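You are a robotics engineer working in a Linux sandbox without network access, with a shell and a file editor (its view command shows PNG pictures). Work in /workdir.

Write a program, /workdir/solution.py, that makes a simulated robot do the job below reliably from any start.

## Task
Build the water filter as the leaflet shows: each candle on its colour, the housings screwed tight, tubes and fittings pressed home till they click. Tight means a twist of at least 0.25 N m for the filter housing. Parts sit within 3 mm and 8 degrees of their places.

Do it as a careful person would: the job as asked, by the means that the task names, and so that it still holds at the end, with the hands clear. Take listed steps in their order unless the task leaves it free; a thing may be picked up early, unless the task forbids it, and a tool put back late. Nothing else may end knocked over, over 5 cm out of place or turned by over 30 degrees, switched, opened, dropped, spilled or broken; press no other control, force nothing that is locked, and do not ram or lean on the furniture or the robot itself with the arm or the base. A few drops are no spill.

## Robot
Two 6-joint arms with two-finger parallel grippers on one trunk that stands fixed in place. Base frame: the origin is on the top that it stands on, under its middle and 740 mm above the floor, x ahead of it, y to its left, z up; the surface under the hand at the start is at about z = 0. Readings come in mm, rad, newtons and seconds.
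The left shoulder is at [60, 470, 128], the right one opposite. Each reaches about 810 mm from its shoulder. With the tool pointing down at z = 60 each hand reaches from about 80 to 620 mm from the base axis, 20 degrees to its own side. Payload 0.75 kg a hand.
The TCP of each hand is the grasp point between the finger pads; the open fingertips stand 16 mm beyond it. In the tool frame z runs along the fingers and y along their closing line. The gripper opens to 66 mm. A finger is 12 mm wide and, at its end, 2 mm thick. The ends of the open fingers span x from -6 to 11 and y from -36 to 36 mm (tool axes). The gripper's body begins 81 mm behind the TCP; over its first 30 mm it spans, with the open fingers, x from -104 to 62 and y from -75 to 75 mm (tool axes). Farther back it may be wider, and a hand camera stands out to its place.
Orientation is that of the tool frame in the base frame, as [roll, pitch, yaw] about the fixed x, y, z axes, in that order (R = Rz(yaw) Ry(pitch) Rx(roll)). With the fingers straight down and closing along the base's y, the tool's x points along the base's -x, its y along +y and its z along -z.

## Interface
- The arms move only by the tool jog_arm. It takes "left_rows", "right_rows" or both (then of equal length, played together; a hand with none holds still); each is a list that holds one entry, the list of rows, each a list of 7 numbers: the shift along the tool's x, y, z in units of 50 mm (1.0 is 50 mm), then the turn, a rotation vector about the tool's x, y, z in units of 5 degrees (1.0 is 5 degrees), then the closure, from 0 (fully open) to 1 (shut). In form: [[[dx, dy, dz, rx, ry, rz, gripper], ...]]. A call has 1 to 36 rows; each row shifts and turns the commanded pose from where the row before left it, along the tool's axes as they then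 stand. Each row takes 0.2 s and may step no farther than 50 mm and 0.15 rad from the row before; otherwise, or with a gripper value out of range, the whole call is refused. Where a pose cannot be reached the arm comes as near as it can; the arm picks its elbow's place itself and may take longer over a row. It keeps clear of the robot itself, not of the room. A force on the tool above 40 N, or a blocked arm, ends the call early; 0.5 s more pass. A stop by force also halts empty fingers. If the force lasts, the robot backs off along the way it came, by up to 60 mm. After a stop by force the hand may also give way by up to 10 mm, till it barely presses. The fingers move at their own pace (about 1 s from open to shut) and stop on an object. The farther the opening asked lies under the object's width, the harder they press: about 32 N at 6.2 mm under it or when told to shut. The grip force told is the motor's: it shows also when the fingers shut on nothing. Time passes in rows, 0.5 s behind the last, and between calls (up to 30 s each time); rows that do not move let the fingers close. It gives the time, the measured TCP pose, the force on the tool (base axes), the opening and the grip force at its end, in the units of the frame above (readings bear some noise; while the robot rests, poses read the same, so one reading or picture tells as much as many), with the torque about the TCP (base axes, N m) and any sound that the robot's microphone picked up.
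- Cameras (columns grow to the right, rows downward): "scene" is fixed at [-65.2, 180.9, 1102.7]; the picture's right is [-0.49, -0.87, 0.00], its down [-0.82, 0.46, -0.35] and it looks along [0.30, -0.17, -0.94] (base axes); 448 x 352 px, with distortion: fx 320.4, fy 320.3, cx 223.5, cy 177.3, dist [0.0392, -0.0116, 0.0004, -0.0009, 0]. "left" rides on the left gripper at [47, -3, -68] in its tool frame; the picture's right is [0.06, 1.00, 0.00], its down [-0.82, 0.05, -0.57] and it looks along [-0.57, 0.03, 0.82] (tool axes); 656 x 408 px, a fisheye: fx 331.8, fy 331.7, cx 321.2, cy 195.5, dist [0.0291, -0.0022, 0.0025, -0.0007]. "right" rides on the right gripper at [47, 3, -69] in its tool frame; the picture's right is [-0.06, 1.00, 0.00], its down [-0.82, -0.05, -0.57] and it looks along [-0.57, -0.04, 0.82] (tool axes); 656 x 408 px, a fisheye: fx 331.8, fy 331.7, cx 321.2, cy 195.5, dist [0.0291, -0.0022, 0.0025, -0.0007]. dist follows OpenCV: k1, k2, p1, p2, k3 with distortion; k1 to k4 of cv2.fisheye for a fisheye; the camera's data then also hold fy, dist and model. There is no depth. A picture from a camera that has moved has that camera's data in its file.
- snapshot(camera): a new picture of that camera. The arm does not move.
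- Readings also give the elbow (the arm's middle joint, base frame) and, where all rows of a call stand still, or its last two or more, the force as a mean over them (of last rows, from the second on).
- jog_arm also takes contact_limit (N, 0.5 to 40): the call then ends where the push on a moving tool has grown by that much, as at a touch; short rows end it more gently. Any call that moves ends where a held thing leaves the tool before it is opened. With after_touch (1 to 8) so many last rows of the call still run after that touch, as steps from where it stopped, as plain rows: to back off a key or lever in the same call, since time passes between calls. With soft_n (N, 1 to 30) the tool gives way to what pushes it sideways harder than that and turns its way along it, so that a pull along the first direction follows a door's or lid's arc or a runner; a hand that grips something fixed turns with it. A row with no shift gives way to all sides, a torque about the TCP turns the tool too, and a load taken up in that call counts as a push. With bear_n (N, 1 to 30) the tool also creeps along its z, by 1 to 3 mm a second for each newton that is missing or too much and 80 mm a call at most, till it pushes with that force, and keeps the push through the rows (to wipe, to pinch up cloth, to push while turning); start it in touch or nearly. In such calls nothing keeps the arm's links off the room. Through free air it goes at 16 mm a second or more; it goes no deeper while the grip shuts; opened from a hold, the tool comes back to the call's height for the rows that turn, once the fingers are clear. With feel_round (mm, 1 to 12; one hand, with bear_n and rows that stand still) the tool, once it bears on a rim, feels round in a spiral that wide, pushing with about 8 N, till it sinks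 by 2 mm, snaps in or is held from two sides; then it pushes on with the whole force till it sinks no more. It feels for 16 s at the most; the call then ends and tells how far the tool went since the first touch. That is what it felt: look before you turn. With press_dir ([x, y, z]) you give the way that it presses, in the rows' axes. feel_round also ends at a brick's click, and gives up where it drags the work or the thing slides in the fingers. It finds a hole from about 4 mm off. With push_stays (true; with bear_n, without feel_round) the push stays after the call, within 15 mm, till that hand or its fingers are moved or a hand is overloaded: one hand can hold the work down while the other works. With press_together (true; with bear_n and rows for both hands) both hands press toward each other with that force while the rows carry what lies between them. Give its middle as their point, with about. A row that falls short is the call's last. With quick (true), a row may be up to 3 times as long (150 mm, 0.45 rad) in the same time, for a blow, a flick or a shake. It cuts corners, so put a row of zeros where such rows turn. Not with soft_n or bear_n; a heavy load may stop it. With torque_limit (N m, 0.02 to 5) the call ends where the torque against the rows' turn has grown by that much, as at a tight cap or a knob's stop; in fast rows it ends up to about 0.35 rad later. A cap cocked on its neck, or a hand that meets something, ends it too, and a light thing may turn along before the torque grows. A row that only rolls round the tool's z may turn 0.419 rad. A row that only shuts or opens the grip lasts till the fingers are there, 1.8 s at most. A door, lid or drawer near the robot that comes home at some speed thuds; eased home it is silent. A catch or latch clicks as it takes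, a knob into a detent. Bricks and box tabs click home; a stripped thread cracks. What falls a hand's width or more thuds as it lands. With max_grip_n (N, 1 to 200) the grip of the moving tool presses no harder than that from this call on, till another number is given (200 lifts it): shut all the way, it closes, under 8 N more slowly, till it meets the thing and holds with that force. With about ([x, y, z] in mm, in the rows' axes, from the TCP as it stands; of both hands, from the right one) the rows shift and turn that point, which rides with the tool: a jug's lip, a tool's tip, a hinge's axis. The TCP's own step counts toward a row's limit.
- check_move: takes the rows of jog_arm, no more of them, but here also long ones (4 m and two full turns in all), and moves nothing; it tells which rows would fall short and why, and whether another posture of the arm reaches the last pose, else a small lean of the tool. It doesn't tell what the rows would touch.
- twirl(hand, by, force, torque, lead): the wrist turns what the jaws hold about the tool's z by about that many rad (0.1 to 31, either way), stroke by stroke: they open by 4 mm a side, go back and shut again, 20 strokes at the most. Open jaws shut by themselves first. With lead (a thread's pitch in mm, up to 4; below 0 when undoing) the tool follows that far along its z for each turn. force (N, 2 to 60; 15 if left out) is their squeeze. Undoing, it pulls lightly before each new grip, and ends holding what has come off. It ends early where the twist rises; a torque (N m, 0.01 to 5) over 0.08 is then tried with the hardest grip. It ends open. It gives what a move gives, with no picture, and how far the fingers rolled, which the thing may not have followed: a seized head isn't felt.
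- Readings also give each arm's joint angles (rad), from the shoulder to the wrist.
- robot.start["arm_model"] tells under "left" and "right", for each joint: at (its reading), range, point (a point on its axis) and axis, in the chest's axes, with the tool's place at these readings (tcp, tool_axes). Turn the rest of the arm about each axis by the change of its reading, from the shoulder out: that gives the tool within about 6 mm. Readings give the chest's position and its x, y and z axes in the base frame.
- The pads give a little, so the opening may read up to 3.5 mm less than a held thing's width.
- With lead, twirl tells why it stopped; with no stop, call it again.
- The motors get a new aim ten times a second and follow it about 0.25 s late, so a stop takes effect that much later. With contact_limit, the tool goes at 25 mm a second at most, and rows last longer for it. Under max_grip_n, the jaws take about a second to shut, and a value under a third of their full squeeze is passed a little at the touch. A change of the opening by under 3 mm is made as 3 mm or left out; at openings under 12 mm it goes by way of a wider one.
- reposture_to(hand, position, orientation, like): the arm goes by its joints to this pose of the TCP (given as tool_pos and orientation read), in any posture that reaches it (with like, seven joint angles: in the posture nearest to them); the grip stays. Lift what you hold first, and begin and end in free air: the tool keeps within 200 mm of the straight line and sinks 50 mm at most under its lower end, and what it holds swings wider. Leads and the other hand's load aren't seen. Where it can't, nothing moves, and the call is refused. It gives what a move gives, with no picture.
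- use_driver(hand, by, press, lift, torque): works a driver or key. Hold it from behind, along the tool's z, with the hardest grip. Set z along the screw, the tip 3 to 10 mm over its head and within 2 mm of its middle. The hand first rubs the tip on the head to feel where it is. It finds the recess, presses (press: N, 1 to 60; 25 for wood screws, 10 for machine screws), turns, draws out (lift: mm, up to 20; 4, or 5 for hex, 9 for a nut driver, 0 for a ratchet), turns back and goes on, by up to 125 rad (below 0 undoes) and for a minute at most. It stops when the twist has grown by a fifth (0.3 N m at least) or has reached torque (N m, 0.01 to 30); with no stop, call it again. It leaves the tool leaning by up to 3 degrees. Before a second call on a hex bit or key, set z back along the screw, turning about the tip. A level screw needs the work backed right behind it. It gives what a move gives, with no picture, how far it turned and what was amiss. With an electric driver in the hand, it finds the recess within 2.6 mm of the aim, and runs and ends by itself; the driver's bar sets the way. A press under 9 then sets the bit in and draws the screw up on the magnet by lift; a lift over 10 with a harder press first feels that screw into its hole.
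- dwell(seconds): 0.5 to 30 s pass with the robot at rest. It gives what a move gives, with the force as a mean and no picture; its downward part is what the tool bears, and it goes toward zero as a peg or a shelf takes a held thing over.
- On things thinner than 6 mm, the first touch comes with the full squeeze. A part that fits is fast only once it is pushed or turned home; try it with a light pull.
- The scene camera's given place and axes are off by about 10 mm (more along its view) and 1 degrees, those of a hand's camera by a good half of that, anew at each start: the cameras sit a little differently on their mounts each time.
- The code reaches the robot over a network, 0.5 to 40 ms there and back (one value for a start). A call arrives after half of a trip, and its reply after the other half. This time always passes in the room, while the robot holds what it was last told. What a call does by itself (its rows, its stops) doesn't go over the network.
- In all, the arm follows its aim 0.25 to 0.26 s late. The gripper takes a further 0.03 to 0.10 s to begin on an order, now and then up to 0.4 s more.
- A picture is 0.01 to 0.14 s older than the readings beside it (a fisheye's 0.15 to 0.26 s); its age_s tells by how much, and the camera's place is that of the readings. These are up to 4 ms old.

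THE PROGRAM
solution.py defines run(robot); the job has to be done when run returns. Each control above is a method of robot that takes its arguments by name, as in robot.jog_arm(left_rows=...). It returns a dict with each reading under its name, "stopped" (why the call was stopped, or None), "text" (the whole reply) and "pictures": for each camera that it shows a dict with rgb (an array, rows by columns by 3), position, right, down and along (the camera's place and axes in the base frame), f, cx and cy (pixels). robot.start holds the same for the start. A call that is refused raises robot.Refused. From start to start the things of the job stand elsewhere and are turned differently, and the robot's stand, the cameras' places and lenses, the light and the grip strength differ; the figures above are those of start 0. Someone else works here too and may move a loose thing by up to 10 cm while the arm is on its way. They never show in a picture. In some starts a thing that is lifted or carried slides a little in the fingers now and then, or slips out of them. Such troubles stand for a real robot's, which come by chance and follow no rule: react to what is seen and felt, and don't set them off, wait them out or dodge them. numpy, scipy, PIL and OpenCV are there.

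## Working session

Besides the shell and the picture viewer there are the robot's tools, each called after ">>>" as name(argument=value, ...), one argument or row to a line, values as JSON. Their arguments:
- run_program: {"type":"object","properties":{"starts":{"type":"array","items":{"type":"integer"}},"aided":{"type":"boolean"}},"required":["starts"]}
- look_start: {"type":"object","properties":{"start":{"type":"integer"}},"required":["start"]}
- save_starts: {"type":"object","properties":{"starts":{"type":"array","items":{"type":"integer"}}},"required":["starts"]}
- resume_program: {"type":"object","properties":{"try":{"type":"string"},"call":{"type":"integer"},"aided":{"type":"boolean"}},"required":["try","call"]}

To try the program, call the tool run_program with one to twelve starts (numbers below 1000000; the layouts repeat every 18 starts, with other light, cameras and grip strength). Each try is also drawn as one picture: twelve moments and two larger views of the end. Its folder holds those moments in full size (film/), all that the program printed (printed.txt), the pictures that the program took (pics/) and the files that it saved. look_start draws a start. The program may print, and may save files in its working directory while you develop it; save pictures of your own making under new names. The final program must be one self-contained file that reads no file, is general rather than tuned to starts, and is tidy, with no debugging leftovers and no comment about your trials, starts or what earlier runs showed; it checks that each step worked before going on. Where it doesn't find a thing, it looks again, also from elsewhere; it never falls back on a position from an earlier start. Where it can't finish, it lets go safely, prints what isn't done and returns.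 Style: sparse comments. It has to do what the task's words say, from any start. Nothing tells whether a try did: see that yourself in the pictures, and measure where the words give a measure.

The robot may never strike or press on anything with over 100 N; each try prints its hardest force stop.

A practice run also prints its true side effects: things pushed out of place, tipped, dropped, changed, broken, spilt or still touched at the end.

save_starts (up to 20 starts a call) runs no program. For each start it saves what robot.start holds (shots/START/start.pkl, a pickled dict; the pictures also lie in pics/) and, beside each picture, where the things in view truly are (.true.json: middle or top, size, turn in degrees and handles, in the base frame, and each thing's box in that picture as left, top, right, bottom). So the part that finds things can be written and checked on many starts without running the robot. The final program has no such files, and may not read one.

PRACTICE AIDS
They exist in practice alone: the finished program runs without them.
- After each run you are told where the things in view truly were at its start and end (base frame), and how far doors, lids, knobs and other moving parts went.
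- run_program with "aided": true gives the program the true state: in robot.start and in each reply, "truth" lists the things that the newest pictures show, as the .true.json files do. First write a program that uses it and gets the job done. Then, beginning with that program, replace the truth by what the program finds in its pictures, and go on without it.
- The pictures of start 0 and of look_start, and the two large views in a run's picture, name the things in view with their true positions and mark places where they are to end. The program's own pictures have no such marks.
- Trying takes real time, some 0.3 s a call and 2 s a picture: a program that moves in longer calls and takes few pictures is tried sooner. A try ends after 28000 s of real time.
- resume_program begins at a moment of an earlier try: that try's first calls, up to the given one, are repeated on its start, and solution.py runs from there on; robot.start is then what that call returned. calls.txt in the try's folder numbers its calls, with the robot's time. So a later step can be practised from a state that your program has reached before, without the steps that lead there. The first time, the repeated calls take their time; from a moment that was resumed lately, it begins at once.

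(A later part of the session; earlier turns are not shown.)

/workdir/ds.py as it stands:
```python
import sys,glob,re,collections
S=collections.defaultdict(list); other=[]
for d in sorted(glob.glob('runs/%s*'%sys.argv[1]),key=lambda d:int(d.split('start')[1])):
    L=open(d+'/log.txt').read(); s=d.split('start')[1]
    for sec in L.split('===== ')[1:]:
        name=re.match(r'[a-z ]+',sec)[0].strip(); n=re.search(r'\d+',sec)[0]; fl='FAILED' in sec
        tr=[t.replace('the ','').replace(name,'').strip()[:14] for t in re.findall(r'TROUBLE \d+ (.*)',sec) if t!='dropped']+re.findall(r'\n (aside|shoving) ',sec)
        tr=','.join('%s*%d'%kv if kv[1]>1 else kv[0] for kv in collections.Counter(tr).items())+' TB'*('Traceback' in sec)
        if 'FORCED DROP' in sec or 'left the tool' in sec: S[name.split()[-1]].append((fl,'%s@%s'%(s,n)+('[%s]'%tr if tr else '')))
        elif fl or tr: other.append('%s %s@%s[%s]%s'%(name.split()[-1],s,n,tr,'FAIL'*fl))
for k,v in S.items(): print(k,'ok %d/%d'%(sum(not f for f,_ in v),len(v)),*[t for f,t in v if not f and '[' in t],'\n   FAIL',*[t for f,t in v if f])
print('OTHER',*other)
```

>>> run_program(
  starts=[190,191,192,193,194,195,196,197,198,199,200,201],
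  aided=true,
)

```text
start 190: the program ran to its end; ended at 1386 s after 1008 calls; force stops 0; side effects: none; picture: runs/044_start190/film.png
truly, at the start (base frame, mm): sealing ring middle [273.0, -441.0, 18.0], turned -93.0 degrees; sediment candle middle [376.0, -103.0, 38.0], turned -91.0 degrees; candle bung middle [176.0, -562.0, 14.0], turned -88.0 degrees; sealing ring middle [361.0, -446.0, 18.0], turned -93.0 degrees; carbon candle middle [384.0, -26.0, 38.0], turned -68.0 degrees; candle bung middle [234.0, -560.0, 14.0], turned -88.0 degrees; sealing ring middle [449.0, -451.0, 18.0], turned -93.0 degrees; mineral candle middle [449.0, -76.0, 38.0], turned -82.0 degrees; candle bung middle [292.0, -558.0, 14.0], turned -88.0 degrees; filter housing middle [403.0, -174.0, 50.0], turned -74.0 degrees; filter housing middle [415.0, -267.0, 50.0], turned -91.0 degrees; filter housing middle [424.0, -349.0, 50.0], turned -82.0 degrees; link tube middle [294.0, 125.0, 32.0], turned -75.0 degrees; link tube middle [342.0, 138.0, 32.0], turned -75.0 degrees; inlet elbow middle [437.0, 146.0, 25.0], turned -75.0 degrees; pressure gauge middle [391.0, 177.0, 26.0], turned -75.0 degrees
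truly, at the end (base frame, mm): sealing ring middle [293.0, -75.0, 32.0], turned -41.0 degrees; sediment candle middle [293.0, -76.0, 82.0], turned -117.0 degrees; candle bung middle [293.0, -75.0, 120.0], turned 170.0 degrees; sealing ring middle [300.0, -165.0, 32.0], turned -41.0 degrees; carbon candle middle [300.0, -165.0, 82.0], turned -81.0 degrees; candle bung middle [300.0, -165.0, 120.0], turned -105.0 degrees; sealing ring middle [306.0, -255.0, 32.0], turned -55.0 degrees; mineral candle middle [306.0, -255.0, 82.0], turned -84.0 degrees; candle bung middle [306.0, -255.0, 120.0], turned -127.0 degrees; filter housing middle [306.0, -255.0, 84.0], turned -61.0 degrees; filter housing middle [299.0, -165.0, 84.0], turned -93.0 degrees; filter housing middle [293.0, -75.0, 84.0], turned -86.0 degrees; link tube middle [447.0, -209.0, 5.0], turned 105.0 degrees; link tube middle [229.0, -126.0, 57.0], turned -85.0 degrees; inlet elbow middle [288.0, -10.0, 51.0], turned -86.0 degrees; pressure gauge middle [224.0, -50.0, 51.0], turned -90.0 degrees

start 191: the program ran to its end; ended at 2561 s after 1273 calls; force stops 0; side effects: none; picture: runs/044_start191/film.png
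truly, at the start (base frame, mm): sealing ring middle [240.0, -486.0, 18.0], turned -89.0 degrees; sediment candle middle [408.0, -134.0, 38.0], turned -90.0 degrees; candle bung middle [245.0, -592.0, 14.0], turned -73.0 degrees; sealing ring middle [328.0, -484.0, 18.0], turned -89.0 degrees; carbon candle middle [451.0, 17.0, 38.0], turned -80.0 degrees; candle bung middle [301.0, -575.0, 14.0], turned -73.0 degrees; sealing ring middle [416.0, -481.0, 18.0], turned -89.0 degrees; mineral candle middle [418.0, -57.0, 38.0], turned -98.0 degrees; candle bung middle [356.0, -559.0, 14.0], turned -73.0 degrees; filter housing middle [418.0, -217.0, 50.0], turned -81.0 degrees; filter housing middle [419.0, -302.0, 50.0], turned -75.0 degrees; filter housing middle [395.0, -400.0, 50.0], turned -87.0 degrees; link tube middle [230.0, 118.0, 32.0], turned -87.0 degrees; link tube middle [279.0, 120.0, 32.0], turned -87.0 degrees; inlet elbow middle [373.0, 109.0, 25.0], turned -87.0 degrees; pressure gauge middle [335.0, 149.0, 26.0], turned -87.0 degrees
truly, at the end (base frame, mm): sealing ring middle [290.0, -106.0, 32.0], turned -30.0 degrees; sediment candle middle [291.0, -106.0, 82.0], turned -89.0 degrees; candle bung middle [292.0, -106.0, 120.0], turned -146.0 degrees; sealing ring middle [295.0, -196.0, 32.0], turned -26.0 degrees; carbon candle middle [294.0, -196.0, 82.0], turned -91.0 degrees; candle bung middle [295.0, -196.0, 120.0], turned -86.0 degrees; sealing ring middle [299.0, -286.0, 32.0], turned -30.0 degrees; mineral candle middle [298.0, -286.0, 82.0], turned -111.0 degrees; candle bung middle [298.0, -286.0, 120.0], turned -101.0 degrees; filter housing middle [298.0, -286.0, 84.0], turned 150.0 degrees; filter housing middle [295.0,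 -196.0, 84.0], turned -75.0 degrees; filter housing middle [291.0, -106.0, 84.0], turned -179.0 degrees; link tube middle [229.0, -244.0, 57.0], turned -88.0 degrees; link tube middle [226.0, -154.0, 57.0], turned -88.0 degrees; inlet elbow middle [288.0, -41.0, 51.0], turned -89.0 degrees; pressure gauge middle [359.0, 144.0, 41.0], turned -89.0 degrees

start 192: the program ran to its end; ended at 1385 s after 965 calls; force stops 0; side effects: none; picture: runs/044_start192/film.png
truly, at the start (base frame, mm): sealing ring middle [236.0, -454.0, 18.0], turned -87.0 degrees; sediment candle middle [405.0, -103.0, 38.0], turned -87.0 degrees; candle bung middle [260.0, -570.0, 14.0], turned -89.0 degrees; sealing ring middle [324.0, -450.0, 18.0], turned -87.0 degrees; carbon candle middle [404.0, 56.0, 38.0], turned -97.0 degrees; candle bung middle [318.0, -569.0, 14.0], turned -89.0 degrees; sealing ring middle [412.0, -446.0, 18.0], turned -87.0 degrees; mineral candle middle [408.0, -22.0, 38.0], turned -83.0 degrees; candle bung middle [376.0, -568.0, 14.0], turned -89.0 degrees; filter housing middle [413.0, -180.0, 50.0], turned -92.0 degrees; filter housing middle [398.0, -275.0, 50.0], turned -87.0 degrees; filter housing middle [407.0, -361.0, 50.0], turned -87.0 degrees; link tube middle [124.0, 68.0, 32.0], turned -80.0 degrees; link tube middle [173.0, 77.0, 32.0], turned -80.0 degrees; inlet elbow middle [268.0, 77.0, 25.0], turned -80.0 degrees; pressure gauge middle [225.0, 112.0, 26.0], turned -80.0 degrees
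truly, at the end (base frame, mm): sealing ring middle [306.0, -80.0, 32.0], turned -40.0 degrees; sediment candle middle [306.0, -79.0, 82.0], turned -103.0 degrees; candle bung middle [305.0, -79.0, 120.0], turned 166.0 degrees; sealing ring middle [308.0, -170.0, 32.0], turned -42.0 degrees; carbon candle middle [307.0, -170.0, 82.0], turned -140.0 degrees; candle bung middle [308.0, -170.0, 120.0], turned -162.0 degrees; sealing ring middle [310.0, -260.0, 32.0], turned -31.0 degrees; mineral candle middle [310.0, -260.0, 82.0], turned -92.0 degrees; candle bung middle [310.0, -259.0, 120.0], turned -134.0 degrees; filter housing middle [310.0, -260.0, 84.0], turned -78.0 degrees; filter housing middle [308.0, -170.0, 84.0], turned -74.0 degrees; filter housing middle [305.0, -80.0, 84.0], turned -72.0 degrees; link tube middle [242.0, -217.0, 57.0], turned -89.0 degrees; link tube middle [240.0, -127.0, 57.0], turned -88.0 degrees; inlet elbow middle [304.0, -15.0, 51.0], turned -88.0 degrees; pressure gauge middle [238.0, -52.0, 51.0], turned -92.0 degrees

start 193: the program crashed; ended at 24 s after 22 calls; force stops 0; side effects: none; picture: runs/044_start193/film.png
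truly, at the start (base frame, mm): sealing ring middle [207.0, -471.0, 18.0], turned -91.0 degrees; sediment candle middle [385.0, -99.0, 38.0], turned -98.0 degrees; candle bung middle [195.0, -581.0, 14.0], turned -87.0 degrees; sealing ring middle [295.0, -472.0, 18.0], turned -91.0 degrees; carbon candle middle [456.0, -93.0, 38.0], turned -85.0 degrees; candle bung middle [253.0, -577.0, 14.0], turned -87.0 degrees; sealing ring middle [383.0, -473.0, 18.0], turned -91.0 degrees; mineral candle middle [391.0, -39.0, 38.0], turned -90.0 degrees; candle bung middle [311.0, -574.0, 14.0], turned -87.0 degrees; filter housing middle [419.0, -181.0, 50.0], turned -84.0 degrees; filter housing middle [397.0, -263.0, 50.0], turned -87.0 degrees; filter housing middle [444.0, -358.0, 50.0], turned -117.0 degrees; link tube middle [244.0, 128.0, 32.0], turned -95.0 degrees; link tube middle [294.0, 124.0, 32.0], turned -95.0 degrees; inlet elbow middle [385.0, 100.0, 25.0], turned -95.0 degrees; pressure gauge middle [353.0, 145.0, 26.0], turned -95.0 degrees
truly, at the end (base frame, mm): sealing ring middle [207.0, -471.0, 18.0], turned -91.0 degrees; sediment candle middle [385.0, -99.0, 38.0], turned -98.0 degrees; candle bung middle [195.0, -581.0, 14.0], turned -87.0 degrees; sealing ring middle [295.0, -472.0, 18.0], turned -91.0 degrees; carbon candle middle [456.0, -93.0, 38.0], turned -85.0 degrees; candle bung middle [253.0, -577.0, 14.0], turned -87.0 degrees; sealing ring middle [383.0, -473.0, 18.0], turned -91.0 degrees; mineral candle middle [391.0, -39.0, 38.0], turned -90.0 degrees; candle bung middle [311.0, -574.0, 14.0], turned -87.0 degrees; filter housing middle [419.0, -181.0, 50.0], turned -84.0 degrees; filter housing middle [397.0, -263.0,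 50.0], turned -87.0 degrees; filter housing middle [444.0, -358.0, 50.0], turned -117.0 degrees; link tube middle [244.0, 128.0, 32.0], turned -95.0 degrees; link tube middle [294.0, 124.0, 32.0], turned -95.0 degrees; inlet elbow middle [385.0, 100.0, 25.0], turned -95.0 degrees; pressure gauge middle [353.0, 145.0, 26.0], turned -95.0 degrees
Traceback (most recent call last):
  File "solution.py", line 2441, in run
    J=begin(robot); t0=time.time()
  File "solution.py", line 2400, in begin
    J = Job(Spy(robot)); J.prepare(); checkpoint(J); return J
                         ~~~~~~~~~^^
  File "solution.py", line 1592, in prepare
    room.head = calibrate(right)
                ~~~~~~~~~^^^^^^^
  File "solution.py", line 953, in calibrate
    fit_mount(arm, pictures)
    ~~~~~~~~~^^^^^^^^^^^^^^^
  File "solution.py", line 905, in fit_mount
    raise Trouble('the fingers are not seen clearly')
<run_path>.Trouble: the fingers are not seen clearly

start 194: the program ran to its end; ended at 1462 s after 1014 calls; force stops 0; side effects: none; picture: runs/044_start194/film.png
truly, at the start (base frame, mm): sealing ring middle [361.0, -456.0, 18.0], turned -86.0 degrees; sediment candle middle [405.0, -112.0, 38.0], turned -89.0 degrees; candle bung middle [199.0, -556.0, 14.0], turned -90.0 degrees; sealing ring middle [448.0, -449.0, 18.0], turned -86.0 degrees; carbon candle middle [446.0, -37.0, 38.0], turned -56.0 degrees; candle bung middle [257.0, -556.0, 14.0], turned -90.0 degrees; sealing ring middle [536.0, -443.0, 18.0], turned -86.0 degrees; mineral candle middle [460.0, -101.0, 38.0], turned -77.0 degrees; candle bung middle [315.0, -557.0, 14.0], turned -90.0 degrees; filter housing middle [412.0, -184.0, 50.0], turned -108.0 degrees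; filter housing middle [436.0, -280.0, 50.0], turned -101.0 degrees; filter housing middle [440.0, -359.0, 50.0], turned -89.0 degrees; link tube middle [122.0, 101.0, 32.0], turned -95.0 degrees; link tube middle [171.0, 96.0, 32.0], turned -95.0 degrees; inlet elbow middle [263.0, 72.0, 25.0], turned -95.0 degrees; pressure gauge middle [230.0, 117.0, 26.0], turned -95.0 degrees
truly, at the end (base frame, mm): sealing ring middle [310.0, -85.0, 32.0], turned -6.0 degrees; sediment candle middle [310.0, -85.0, 82.0], turned -90.0 degrees; candle bung middle [310.0, -86.0, 120.0], turned -165.0 degrees; sealing ring middle [312.0, -174.0, 32.0], turned -45.0 degrees; carbon candle middle [312.0, -175.0, 82.0], turned -81.0 degrees; candle bung middle [313.0, -174.0, 120.0], turned -120.0 degrees; sealing ring middle [314.0, -265.0, 32.0], turned -75.0 degrees; mineral candle middle [314.0, -264.0, 82.0], turned -77.0 degrees; candle bung middle [314.0, -265.0, 120.0], turned -122.0 degrees; filter housing middle [314.0, -265.0, 84.0], turned -95.0 degrees; filter housing middle [312.0, -175.0, 84.0], turned -91.0 degrees; filter housing middle [311.0, -85.0, 84.0], turned -79.0 degrees; link tube middle [246.0, -220.0, 57.0], turned 91.0 degrees; link tube middle [244.0, -131.0, 57.0], turned -89.0 degrees; inlet elbow middle [309.0, -20.0, 51.0], turned -87.0 degrees; pressure gauge middle [243.0, -56.0, 51.0], turned -88.0 degrees

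start 195: the program did not end by itself; ended at 1131 s after 845 calls; force stops 0; side effects: none; picture: runs/044_start195/film.png
truly, at the start (base frame, mm): sealing ring middle [284.0, -464.0, 18.0], turned -85.0 degrees; sediment candle middle [392.0, -55.0, 38.0], turned -88.0 degrees; candle bung middle [173.0, -570.0, 14.0], turned -85.0 degrees; sealing ring middle [371.0, -456.0, 18.0], turned -85.0 degrees; carbon candle middle [458.0, 14.0, 38.0], turned -79.0 degrees; candle bung middle [231.0, -565.0, 14.0], turned -85.0 degrees; sealing ring middle [459.0, -447.0, 18.0], turned -85.0 degrees; mineral candle middle [453.0, -42.0, 38.0], turned -90.0 degrees; candle bung middle [288.0, -560.0, 14.0], turned -85.0 degrees; filter housing middle [404.0, -180.0, 50.0], turned -85.0 degrees; filter housing middle [415.0, -257.0, 50.0], turned -97.0 degrees; filter housing middle [457.0, -345.0, 50.0], turned -74.0 degrees; link tube middle [260.0, 119.0, 32.0], turned -87.0 degrees; link tube middle [310.0, 121.0, 32.0], turned -87.0 degrees; inlet elbow middle [404.0, 109.0, 25.0], turned -87.0 degrees; pressure gauge middle [366.0, 150.0, 26.0], turned -87.0 degrees
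truly, at the end (base frame, mm): sealing ring middle [305.0, -92.0, 32.0], turned -22.0 degrees; sediment candle middle [305.0, -91.0, 82.0], turned -83.0 degrees; candle bung middle [305.0, -91.0, 120.0], turned -154.0 degrees; sealing ring middle [313.0, -181.0, 32.0], turned -41.0 degrees; carbon candle middle [312.0, -181.0, 82.0], turned -121.0 degrees; candle bung middle [312.0, -182.0, 120.0], turned -97.0 degrees; mineral candle middle [320.0, -271.0, 82.0], turned -100.0 degrees; candle bung middle [320.0, -271.0, 120.0], turned -111.0 degrees; filter housing middle [321.0, -271.0, 84.0], turned -75.0 degrees; filter housing middle [313.0, -181.0, 84.0], turned -113.0 degrees; filter housing middle [305.0, -91.0, 84.0], turned -45.0 degrees; link tube middle [250.0, -232.0, 57.0], turned -86.0 degrees; link tube middle [242.0, -143.0, 57.0], turned -85.0 degrees; inlet elbow middle [401.0, 107.0, 25.0], turned -86.0 degrees; pressure gauge middle [109.0, -172.0, 20.0], turned 126.0 degrees; filter spout middle [450.0, 137.0, 87.0], turned 94.0 degrees

start 196: the program ran to its end; ended at 1544 s after 1064 calls; force stops 0; side effects: none; picture: runs/044_start196/film.png
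truly, at the start (base frame, mm): sealing ring middle [255.0, -443.0, 18.0], turned -91.0 degrees; sediment candle middle [393.0, -94.0, 38.0], turned -79.0 degrees; candle bung middle [245.0, -544.0, 14.0], turned -95.0 degrees; sealing ring middle [343.0, -444.0, 18.0], turned -91.0 degrees; carbon candle middle [472.0, -22.0, 38.0], turned -93.0 degrees; candle bung middle [303.0, -549.0, 14.0], turned -95.0 degrees; sealing ring middle [431.0, -446.0, 18.0], turned -91.0 degrees; mineral candle middle [405.0, -26.0, 38.0], turned -86.0 degrees; candle bung middle [361.0, -554.0, 14.0], turned -95.0 degrees; filter housing middle [465.0, -173.0, 50.0], turned -92.0 degrees; filter housing middle [482.0, -256.0, 50.0], turned -82.0 degrees; filter housing middle [456.0, -342.0, 50.0], turned -93.0 degrees; link tube middle [277.0, 146.0, 32.0], turned -93.0 degrees; link tube middle [327.0, 144.0, 32.0], turned -93.0 degrees; inlet elbow middle [419.0, 123.0, 25.0], turned -93.0 degrees; pressure gauge middle [385.0, 167.0, 26.0], turned -93.0 degrees
truly, at the end (base frame, mm): sealing ring middle [314.0, -74.0, 32.0], turned -38.0 degrees; sediment candle middle [314.0, -74.0, 82.0], turned -60.0 degrees; candle bung middle [314.0, -75.0, 120.0], turned 9.0 degrees; sealing ring middle [321.0, -164.0, 32.0], turned -38.0 degrees; carbon candle middle [321.0, -164.0, 82.0], turned -92.0 degrees; candle bung middle [320.0, -164.0, 120.0], turned -78.0 degrees; sealing ring middle [328.0, -253.0, 32.0], turned -56.0 degrees; mineral candle middle [327.0, -253.0, 82.0], turned -114.0 degrees; candle bung middle [327.0, -253.0, 120.0], turned -125.0 degrees; filter housing middle [328.0, -253.0, 84.0], turned -100.0 degrees; filter housing middle [321.0, -164.0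, 84.0], turned -92.0 degrees; filter housing middle [314.0, -74.0, 84.0], turned -49.0 degrees; link tube middle [258.0, -215.0, 57.0], turned -85.0 degrees; link tube middle [250.0, -125.0, 57.0], turned -85.0 degrees; inlet elbow middle [309.0, -9.0, 51.0], turned -87.0 degrees; pressure gauge middle [244.0, -49.0, 51.0], turned -85.0 degrees

start 197: the program ran to its end; ended at 1425 s after 1022 calls; force stops 0; side effects: none; picture: runs/044_start197/film.png
truly, at the start (base frame, mm): sealing ring middle [287.0, -469.0, 18.0], turned -91.0 degrees; sediment candle middle [381.0, -118.0, 38.0], turned -94.0 degrees; candle bung middle [228.0, -582.0, 14.0], turned -74.0 degrees; sealing ring middle [375.0, -470.0, 18.0], turned -91.0 degrees; carbon candle middle [280.0, 28.0, 38.0], turned -111.0 degrees; candle bung middle [283.0, -566.0, 14.0], turned -74.0 degrees; sealing ring middle [463.0, -471.0, 18.0], turned -91.0 degrees; mineral candle middle [410.0, -55.0, 38.0], turned -81.0 degrees; candle bung middle [339.0, -550.0, 14.0], turned -74.0 degrees; filter housing middle [405.0, -196.0, 50.0], turned -84.0 degrees; filter housing middle [401.0, -295.0, 50.0], turned -96.0 degrees; filter housing middle [416.0, -381.0, 50.0], turned -88.0 degrees; link tube middle [289.0, 118.0, 32.0], turned -83.0 degrees; link tube middle [339.0, 123.0, 32.0], turned -83.0 degrees; inlet elbow middle [433.0, 118.0, 25.0], turned -83.0 degrees; pressure gauge middle [392.0, 156.0, 26.0], turned -83.0 degrees
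truly, at the end (base frame, mm): sealing ring middle [301.0, -98.0, 32.0], turned -48.0 degrees; sediment candle middle [301.0, -98.0, 82.0], turned -105.0 degrees; candle bung middle [301.0, -98.0, 120.0], turned 2.0 degrees; sealing ring middle [305.0, -188.0, 32.0], turned -29.0 degrees; carbon candle middle [305.0, -188.0, 82.0], turned -137.0 degrees; candle bung middle [304.0, -188.0, 120.0], turned -87.0 degrees; sealing ring middle [309.0, -278.0, 32.0], turned -57.0 degrees; mineral candle middle [308.0, -277.0, 82.0], turned -75.0 degrees; candle bung middle [309.0, -277.0, 120.0], turned -103.0 degrees; filter housing middle [309.0, -278.0, 84.0], turned -72.0 degrees; filter housing middle [305.0, -188.0, 84.0], turned -86.0 degrees; filter housing middle [301.0, -98.0, 84.0], turned -180.0 degrees; link tube middle [240.0, -236.0, 57.0], turned -88.0 degrees; link tube middle [236.0, -146.0, 57.0], turned -88.0 degrees; inlet elbow middle [299.0, -33.0, 51.0], turned -88.0 degrees; pressure gauge middle [233.0, -71.0, 51.0], turned -87.0 degrees

start 198: the program ran to its end; ended at 1699 s after 1156 calls; force stops 0; side effects: none; picture: runs/044_start198/film.png
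truly, at the start (base frame, mm): sealing ring middle [234.0, -460.0, 18.0], turned -86.0 degrees; sediment candle middle [420.0, -96.0, 38.0], turned -89.0 degrees; candle bung middle [254.0, -550.0, 14.0], turned -95.0 degrees; sealing ring middle [322.0, -454.0, 18.0], turned -86.0 degrees; carbon candle middle [335.0, 37.0, 38.0], turned -95.0 degrees; candle bung middle [312.0, -555.0, 14.0], turned -95.0 degrees; sealing ring middle [410.0, -448.0, 18.0], turned -86.0 degrees; mineral candle middle [388.0, -42.0, 38.0], turned -80.0 degrees; candle bung middle [370.0, -560.0, 14.0], turned -95.0 degrees; filter housing middle [407.0, -197.0, 50.0], turned -83.0 degrees; filter housing middle [408.0, -272.0, 50.0], turned -85.0 degrees; filter housing middle [414.0, -374.0, 50.0], turned -91.0 degrees; link tube middle [216.0, 143.0, 32.0], turned -93.0 degrees; link tube middle [266.0, 140.0, 32.0], turned -93.0 degrees; inlet elbow middle [358.0, 119.0, 25.0], turned -93.0 degrees; pressure gauge middle [324.0, 163.0, 26.0], turned -93.0 degrees
truly, at the end (base frame, mm): sealing ring middle [307.0, -81.0, 32.0], turned -86.0 degrees; sediment candle middle [306.0, -82.0, 82.0], turned -111.0 degrees; candle bung middle [306.0, -82.0, 120.0], turned -5.0 degrees; sealing ring middle [311.0, -171.0, 32.0], turned -50.0 degrees; carbon candle middle [310.0, -171.0, 82.0], turned -106.0 degrees; candle bung middle [310.0, -172.0, 120.0], turned -94.0 degrees; sealing ring middle [314.0, -262.0, 32.0], turned -89.0 degrees; mineral candle middle [314.0, -261.0, 82.0], turned -91.0 degrees; candle bung middle [315.0, -261.0, 120.0], turned -108.0 degrees; filter housing middle [314.0, -261.0, 84.0], turned -71.0 degrees; filter housing middle [311.0, -171.0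, 84.0], turned -117.0 degrees; filter housing middle [307.0, -81.0, 84.0], turned -52.0 degrees; link tube middle [242.0, -130.0, 57.0], turned -88.0 degrees; link tube middle [246.0, -220.0, 57.0], turned -87.0 degrees; inlet elbow middle [304.0, -17.0, 51.0], turned -87.0 degrees; pressure gauge middle [239.0, -54.0, 51.0], turned -86.0 degrees

start 199: the program ran to its end; ended at 1500 s after 1059 calls; force stops 0; side effects: none; picture: runs/044_start199/film.png
truly, at the start (base frame, mm): sealing ring middle [227.0, -451.0, 18.0], turned -86.0 degrees; sediment candle middle [394.0, -105.0, 38.0], turned -78.0 degrees; candle bung middle [177.0, -569.0, 14.0], turned -71.0 degrees; sealing ring middle [315.0, -445.0, 18.0], turned -86.0 degrees; carbon candle middle [457.0, -18.0, 38.0], turned -93.0 degrees; candle bung middle [232.0, -551.0, 14.0], turned -71.0 degrees; sealing ring middle [403.0, -438.0, 18.0], turned -86.0 degrees; mineral candle middle [373.0, -31.0, 38.0], turned -73.0 degrees; candle bung middle [287.0, -532.0, 14.0], turned -71.0 degrees; filter housing middle [425.0, -173.0, 50.0], turned -96.0 degrees; filter housing middle [394.0, -261.0, 50.0], turned -88.0 degrees; filter housing middle [442.0, -354.0, 50.0], turned -91.0 degrees; link tube middle [124.0, 121.0, 32.0], turned -92.0 degrees; link tube middle [174.0, 120.0, 32.0], turned -92.0 degrees; inlet elbow middle [266.0, 100.0, 25.0], turned -92.0 degrees; pressure gauge middle [231.0, 144.0, 26.0], turned -92.0 degrees
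truly, at the end (base frame, mm): sealing ring middle [285.0, -83.0, 32.0], turned -15.0 degrees; sediment candle middle [285.0, -83.0, 82.0], turned -177.0 degrees; candle bung middle [284.0, -83.0, 120.0], turned -143.0 degrees; sealing ring middle [290.0, -173.0, 32.0], turned -39.0 degrees; carbon candle middle [289.0, -173.0, 82.0], turned -87.0 degrees; candle bung middle [289.0, -174.0, 120.0], turned -86.0 degrees; sealing ring middle [295.0, -263.0, 32.0], turned -72.0 degrees; mineral candle middle [295.0, -263.0, 82.0], turned -83.0 degrees; candle bung middle [296.0, -262.0, 120.0], turned -84.0 degrees; filter housing middle [285.0, -83.0, 84.0], turned -76.0 degrees; filter housing middle [290.0, -173.0, 84.0], turned -95.0 degrees; filter housing middle [295.0, -263.0, 84.0], turned -67.0 degrees; link tube middle [226.0, -222.0, 57.0], turned -87.0 degrees; link tube middle [220.0, -133.0, 57.0], turned -87.0 degrees; inlet elbow middle [281.0, -18.0, 51.0], turned -88.0 degrees; pressure gauge middle [216.0, -57.0, 51.0], turned -87.0 degrees

start 200: the program ran to its end; ended at 2255 s after 1192 calls; force stops 0; side effects: none; picture: runs/044_start200/film.png
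truly, at the start (base frame, mm): sealing ring middle [286.0, -446.0, 18.0], turned -87.0 degrees; sediment candle middle [396.0, -102.0, 38.0], turned -88.0 degrees; candle bung middle [189.0, -528.0, 14.0], turned -90.0 degrees; sealing ring middle [374.0, -441.0, 18.0], turned -87.0 degrees; carbon candle middle [379.0, 38.0, 38.0], turned -84.0 degrees; candle bung middle [247.0, -528.0, 14.0], turned -90.0 degrees; sealing ring middle [462.0, -437.0, 18.0], turned -87.0 degrees; mineral candle middle [372.0, -43.0, 38.0], turned -68.0 degrees; candle bung middle [305.0, -528.0, 14.0], turned -90.0 degrees; filter housing middle [396.0, -170.0, 50.0], turned -101.0 degrees; filter housing middle [400.0, -270.0, 50.0], turned -81.0 degrees; filter housing middle [397.0, -358.0, 50.0], turned -88.0 degrees; link tube middle [117.0, 96.0, 32.0], turned -97.0 degrees; link tube middle [166.0, 90.0, 32.0], turned -97.0 degrees; inlet elbow middle [257.0, 63.0, 25.0], turned -97.0 degrees; pressure gauge middle [226.0, 109.0, 26.0], turned -97.0 degrees
truly, at the end (base frame, mm): sealing ring middle [280.0, -77.0, 32.0], turned -47.0 degrees; sediment candle middle [281.0, -77.0, 82.0], turned -102.0 degrees; candle bung middle [281.0, -77.0, 120.0], turned -123.0 degrees; sealing ring middle [285.0, -167.0, 32.0], turned -69.0 degrees; carbon candle middle [285.0, -166.0, 82.0], turned -112.0 degrees; candle bung middle [285.0, -166.0, 120.0], turned -105.0 degrees; sealing ring middle [288.0, -257.0, 32.0], turned -56.0 degrees; mineral candle middle [288.0, -256.0, 82.0], turned -79.0 degrees; candle bung middle [289.0, -256.0, 120.0], turned -103.0 degrees; filter housing middle [288.0, -257.0, 84.0], turned -103.0 degrees; filter housing middle [284.0, -167.0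, 84.0], turned -81.0 degrees; filter housing middle [281.0, -77.0, 84.0], turned -72.0 degrees; link tube middle [219.0, -215.0, 57.0], turned -88.0 degrees; link tube middle [216.0, -125.0, 57.0], turned -88.0 degrees; inlet elbow middle [278.0, -12.0, 51.0], turned -88.0 degrees; pressure gauge middle [209.0, 22.0, 21.0], turned -76.0 degrees
While clearing away: a pose is out of reach

start 201: the program ran to its end; ended at 2337 s after 1430 calls; force stops 0; side effects: none; picture: runs/044_start201/film.png
truly, at the start (base frame, mm): sealing ring middle [233.0, -511.0, 18.0], turned -89.0 degrees; sediment candle middle [367.0, -129.0, 38.0], turned -78.0 degrees; candle bung middle [110.0, -594.0, 14.0], turned -88.0 degrees; sealing ring middle [321.0, -510.0, 18.0], turned -89.0 degrees; carbon candle middle [378.0, 0.0, 38.0], turned -85.0 degrees; candle bung middle [168.0, -592.0, 14.0], turned -88.0 degrees; sealing ring middle [409.0, -508.0, 18.0], turned -89.0 degrees; mineral candle middle [440.0, -130.0, 38.0], turned -69.0 degrees; candle bung middle [226.0, -590.0, 14.0], turned -88.0 degrees; filter housing middle [419.0, -222.0, 50.0], turned -108.0 degrees; filter housing middle [411.0, -320.0, 50.0], turned -66.0 degrees; filter housing middle [406.0, -429.0, 50.0], turned -89.0 degrees; link tube middle [161.0, 108.0, 32.0], turned -88.0 degrees; link tube middle [211.0, 110.0, 32.0], turned -88.0 degrees; inlet elbow middle [304.0, 97.0, 25.0], turned -88.0 degrees; pressure gauge middle [267.0, 138.0, 26.0], turned -88.0 degrees
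truly, at the end (base frame, mm): sealing ring middle [275.0, -114.0, 32.0], turned -18.0 degrees; sediment candle middle [275.0, -114.0, 82.0], turned -64.0 degrees; candle bung middle [275.0, -114.0, 120.0], turned 0.0 degrees; sealing ring middle [273.0, -204.0, 32.0], turned -34.0 degrees; carbon candle middle [273.0, -204.0, 82.0], turned -88.0 degrees; candle bung middle [274.0, -204.0, 120.0], turned -90.0 degrees; sealing ring middle [272.0, -294.0, 32.0], turned -31.0 degrees; mineral candle middle [272.0, -294.0, 82.0], turned -72.0 degrees; candle bung middle [273.0, -294.0, 120.0], turned -107.0 degrees; filter housing middle [272.0, -294.0, 84.0], turned -115.0 degrees; filter housing middle [273.0, -204.0, 84.0], turned -42.0 degrees; filter housing middle [274.0, -114.0, 84.0], turned -47.0 degrees; link tube middle [206.0, -249.0, 57.0], turned -91.0 degrees; link tube middle [207.0, -159.0, 57.0], turned -91.0 degrees; inlet elbow middle [275.0, -49.0, 51.0], turned -91.0 degrees; pressure gauge middle [208.0, -83.0, 51.0], turned -90.0 degrees
```

```bash
cd /workdir && python3 ds.py 044; ls runs/044_start193; cat runs/044_start193/log.txt; tail -20 runs/044_start195/log.txt | cut -c1-250; cat runs/044_start195/printed.txt; tail -3 runs/044_start195/calls.txt | cut -c1-300; ls -lt --time-style=full-iso runs/044_start195 | head -8; free -m
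```

```text
tube ok 1/2 
   FAIL 190@703[ TB]
gauge ok 9/11 
   FAIL 191@683[no  is found*5] 200@697[hand does not *4,no  is found*3]
elbow ok 2/2 191@1060[shoving] 196@861[a pose is out ,sits badly in ] 
   FAIL
ring ok 2/2 
   FAIL
knob ok 2/3 
   FAIL 201@1040[does not go in*3,is not where i*3]
housing ok 1/1 197@412[is not where i] 
   FAIL
candle ok 1/1 199@254[aside] 
   FAIL
OTHER spout 190@853[spout cannot b] knob 199@1012[is not where i]
calls.txt
film
film.png
log.txt
p0004.pkl
p0007.pkl
p0010.pkl
p0013.pkl
p0016.pkl
p0019.pkl
p0022.pkl
pics
printed.txt
solution.py
STATE 777
===== gauge 777 991.8
 plan left 3 lean 20 from [ 0.19 -0.28 -0.94] to [ 0.17 -0.3  -0.94] 39
 track 784 [ 1.14  0.11 -1.17  0.32  0.33  0.  ] 103 114
 track 787 [-0.36  0.03  0.08  0.15  0.28  0.  ] 102 113
 at [-0.15  0.08  0.09 -0.22 -0.05 -0.1 ] [-5.6  6.   0.3]
 width 38.4 32.9
 FORCED DROP gauge 791 [236.79 -71.45 122.25]
 TROUBLE 794 dropped
 sought 802 11 [array([132.06, -73.05,  -0.92])]
 lies 811 [131.8  -72.48  42.1 ] 179.98280872906534 0.08944869929610909 360 494 TRUE [133.0, -72.0] z[0.0, 42.0] tilt 180 yaw -79.0
 relay? inf 74.37275305932425
 plan right 74 lean 140 from [-0.41 -0.5  -0.77] to [-0.55 -0.57 -0.61] 39
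 track 814 [-0.46 -0.18 -0.23 -0.13  0.09 -0.22] 94 119
 track 817 [-0.01  0.33  0.38  0.14  0.44  0.01] 97 116
 at [-1.09 -0.98  0.12 -0.19  0.63  0.18] [2.1 8.9 0.2]
 width 38.4 32.8
 lay 825 [ 123.28 -159.09   20.  ] 90.0
 hand 828 [-0.18 -0.07  0.05  0.    0.79  0.03] 66 88
 sought 836 3 [array([  91.83, -181.14,   14.21])]
843 1130.5 s jog_arm
844 1131.3 s jog_arm
845 1131.3 s snapshot
total 104680
drwxr-xr-x 2 agent agent    4096 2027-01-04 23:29:00.063910981 +0000 film
-rw-r--r-- 1 agent agent  806094 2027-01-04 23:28:12.028013996 +0000 p0845.pkl
drwxr-xr-x 2 agent agent   12288 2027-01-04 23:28:11.944662541 +0000 pics
-rw-r--r-- 1 agent agent  806094 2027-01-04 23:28:06.737784552 +0000 p0842.pkl
-rw-r--r-- 1 agent agent  806094 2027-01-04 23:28:02.955908894 +0000 p0839.pkl
-rw-r--r-- 1 agent agent   25015 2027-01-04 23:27:56.959908674 +0000 log.txt
-rw-r--r-- 1 agent agent  806094 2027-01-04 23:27:48.845729758 +0000 p0836.pkl
               total        used        free      shared  buff/cache   available
Mem:            3984         360        2850          13        1012        3624
Swap:              0           0           0
```

```bash
cd /workdir && cat src/d_calib.py
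```

```text
# ---------------------------------------------------------------- calibration

def find_head(picture):
    """The filter head, from its green and its cream seat."""
    spots = {colour: [picture.on_level(b.mean(0), DISC) for b in picture.blobs(colour, 120)] for colour in ('green', 'cream')}
    best = Fit(None, 0, 0)
    for green in spots['green']:
        for cream in spots['cream']:
            way = cream - green
            if abs(np.linalg.norm(way) - 180) < 25:
                guess = upright((green + cream) / 2 * [1, 1, 0], np.degrees(np.arctan2(-way[0], way[1])))
                found = fit([(picture, picture.camera, head_model)], guess, spread(20, 6), (20, 12, 6, 3, 2))
                if found.hits > best.hits:
                    best = found
    return best


def fit_mount(arm, pictures):
    """Where the camera really sits, from the outlines of the fingers."""
    views = [(p, np.eye(4), finger_model(p.width)) for p in pictures]
    given = inv(arm.mount)
    best = max((fit(views, given, spread(8, .5), (24, 12, 6, 3, 2), start=nudge @ given) for nudge in [np.eye(4), *around(6, 4)]),
               key=lambda found: found.hits)
    if best.hits < .45 * best.tried:
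        raise Trouble('the fingers are not seen clearly')
    arm.mount = inv(best.T)


def fit_joints(arm, sightings, head, head_known):
    """Joint offsets that make all sightings of the head agree; returns the head's pose."""
    sure = np.r_[np.radians([1 if head_known else .01, .6, .6, 2, 2, 3]), (2, 2, 3) if head_known else (.01, .01, 3)]

    def misses(x):
        arm.offsets, arm.base = x[:6], x[6:9]
        T = upright([*x[9:11], 0], x[11]) if not head_known else head
        out = [to_vec(inv(arm.true_pose(q) @ arm.mount) @ T @ inv(seen)) / spread(.5, .15) for q, seen in sightings]
        return np.r_[np.ravel(out), x[:9] / sure]

    x = least_squares(misses, np.r_[arm.offsets, arm.base, head[:2, 3], yaw_of(head)], loss='soft_l1', x_scale=[.01] * 6 + [1] * 6).x
    arm.offsets, arm.base = x[:6], x[6:9]
    return head if head_known else upright([*x[9:11], 0], x[11])


SURVEYS = {
    'right': [((-25, -10, 200), 0, 0, 0), ((-70, -60, 150), 0, 20, 0), ((-10, -110, 160), 80, 0, 0), ((-10, 20, 150), 55, 25, 0),
              ((-30, 80, 160), -50, 0, 0), ((-50, 0, 160), 0, -10, -20)],
    'left': [((-20, 200, 230), -80, 10, 0), ((-50, 130, 205), -70, 28, 0), ((-70, 150, 205), -20, 10, -20), ((-10, 170, 205), -120, 10, 0),
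             ((-10, 190, 205), -85, 0, 0)],
}


def calibrate(arm, head=None):
    """Looks at the head and the fingers from several sides to learn the camera's mount and the joints' offsets."""
    known = head is not None
    if not known:
        for spot in ((280, -170, 240), (280, -260, 240), (260, -80, 240), (210, -170, 260), (350, -170, 240)):
            arm.move(hand_at(spot), wait=1)
            found = find_head(arm.look(masked=False))
            if found.hits > 150:
                head = upright(found.T[:3, 3] * [1, 1, 0], yaw_of(found.T))
                break
        else:
            raise Trouble('the filter head is not found')
    pictures = []
    for k, (spot, *angles) in enumerate(SURVEYS[arm.side]):
        T = head @ hand_at(spot, *angles)
        while arm.joints_for(T) is None and np.linalg.norm(T[:3, 3] - arm.points[1]) > 400:
            T = pose(p=10 * unit((arm.points[1] - T[:3, 3]) * [1, 1, 0])) @ T
        arm.closure = (0., .45, 0., .3, 0., .15)[k]
        arm.move(T, wait=2)
        pictures.append(arm.look(masked=False))
    arm.cast = np.median([picture.cast for picture in pictures], 0)
    fit_mount(arm, pictures)
    for picture in pictures:
        picture.mount = arm.mount
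        picture.mask_fingers()
    for _ in range(2):
        sightings = []
        for picture in pictures:
            picture.tool = arm.true_pose(picture.q)
            view = [(picture, picture.camera, head_model)]
            found = fit(view, head, spread(20, 6), (20, 12, 6, 3, 2))
            if found.hits < .6 * found.tried:
                found = max(found, find_head(picture), key=lambda f: f.hits)
            if found.hits > max(110, .5 * found.tried):
                sightings.append((picture.q, inv(picture.camera) @ found.T))
                head = fit_joints(arm, sightings, head, known)
        if len(sightings) == len(pictures):
            break
    if len(sightings) < 3:
        raise Trouble('the %s arm could not be calibrated' % arm.side)
    return head
```

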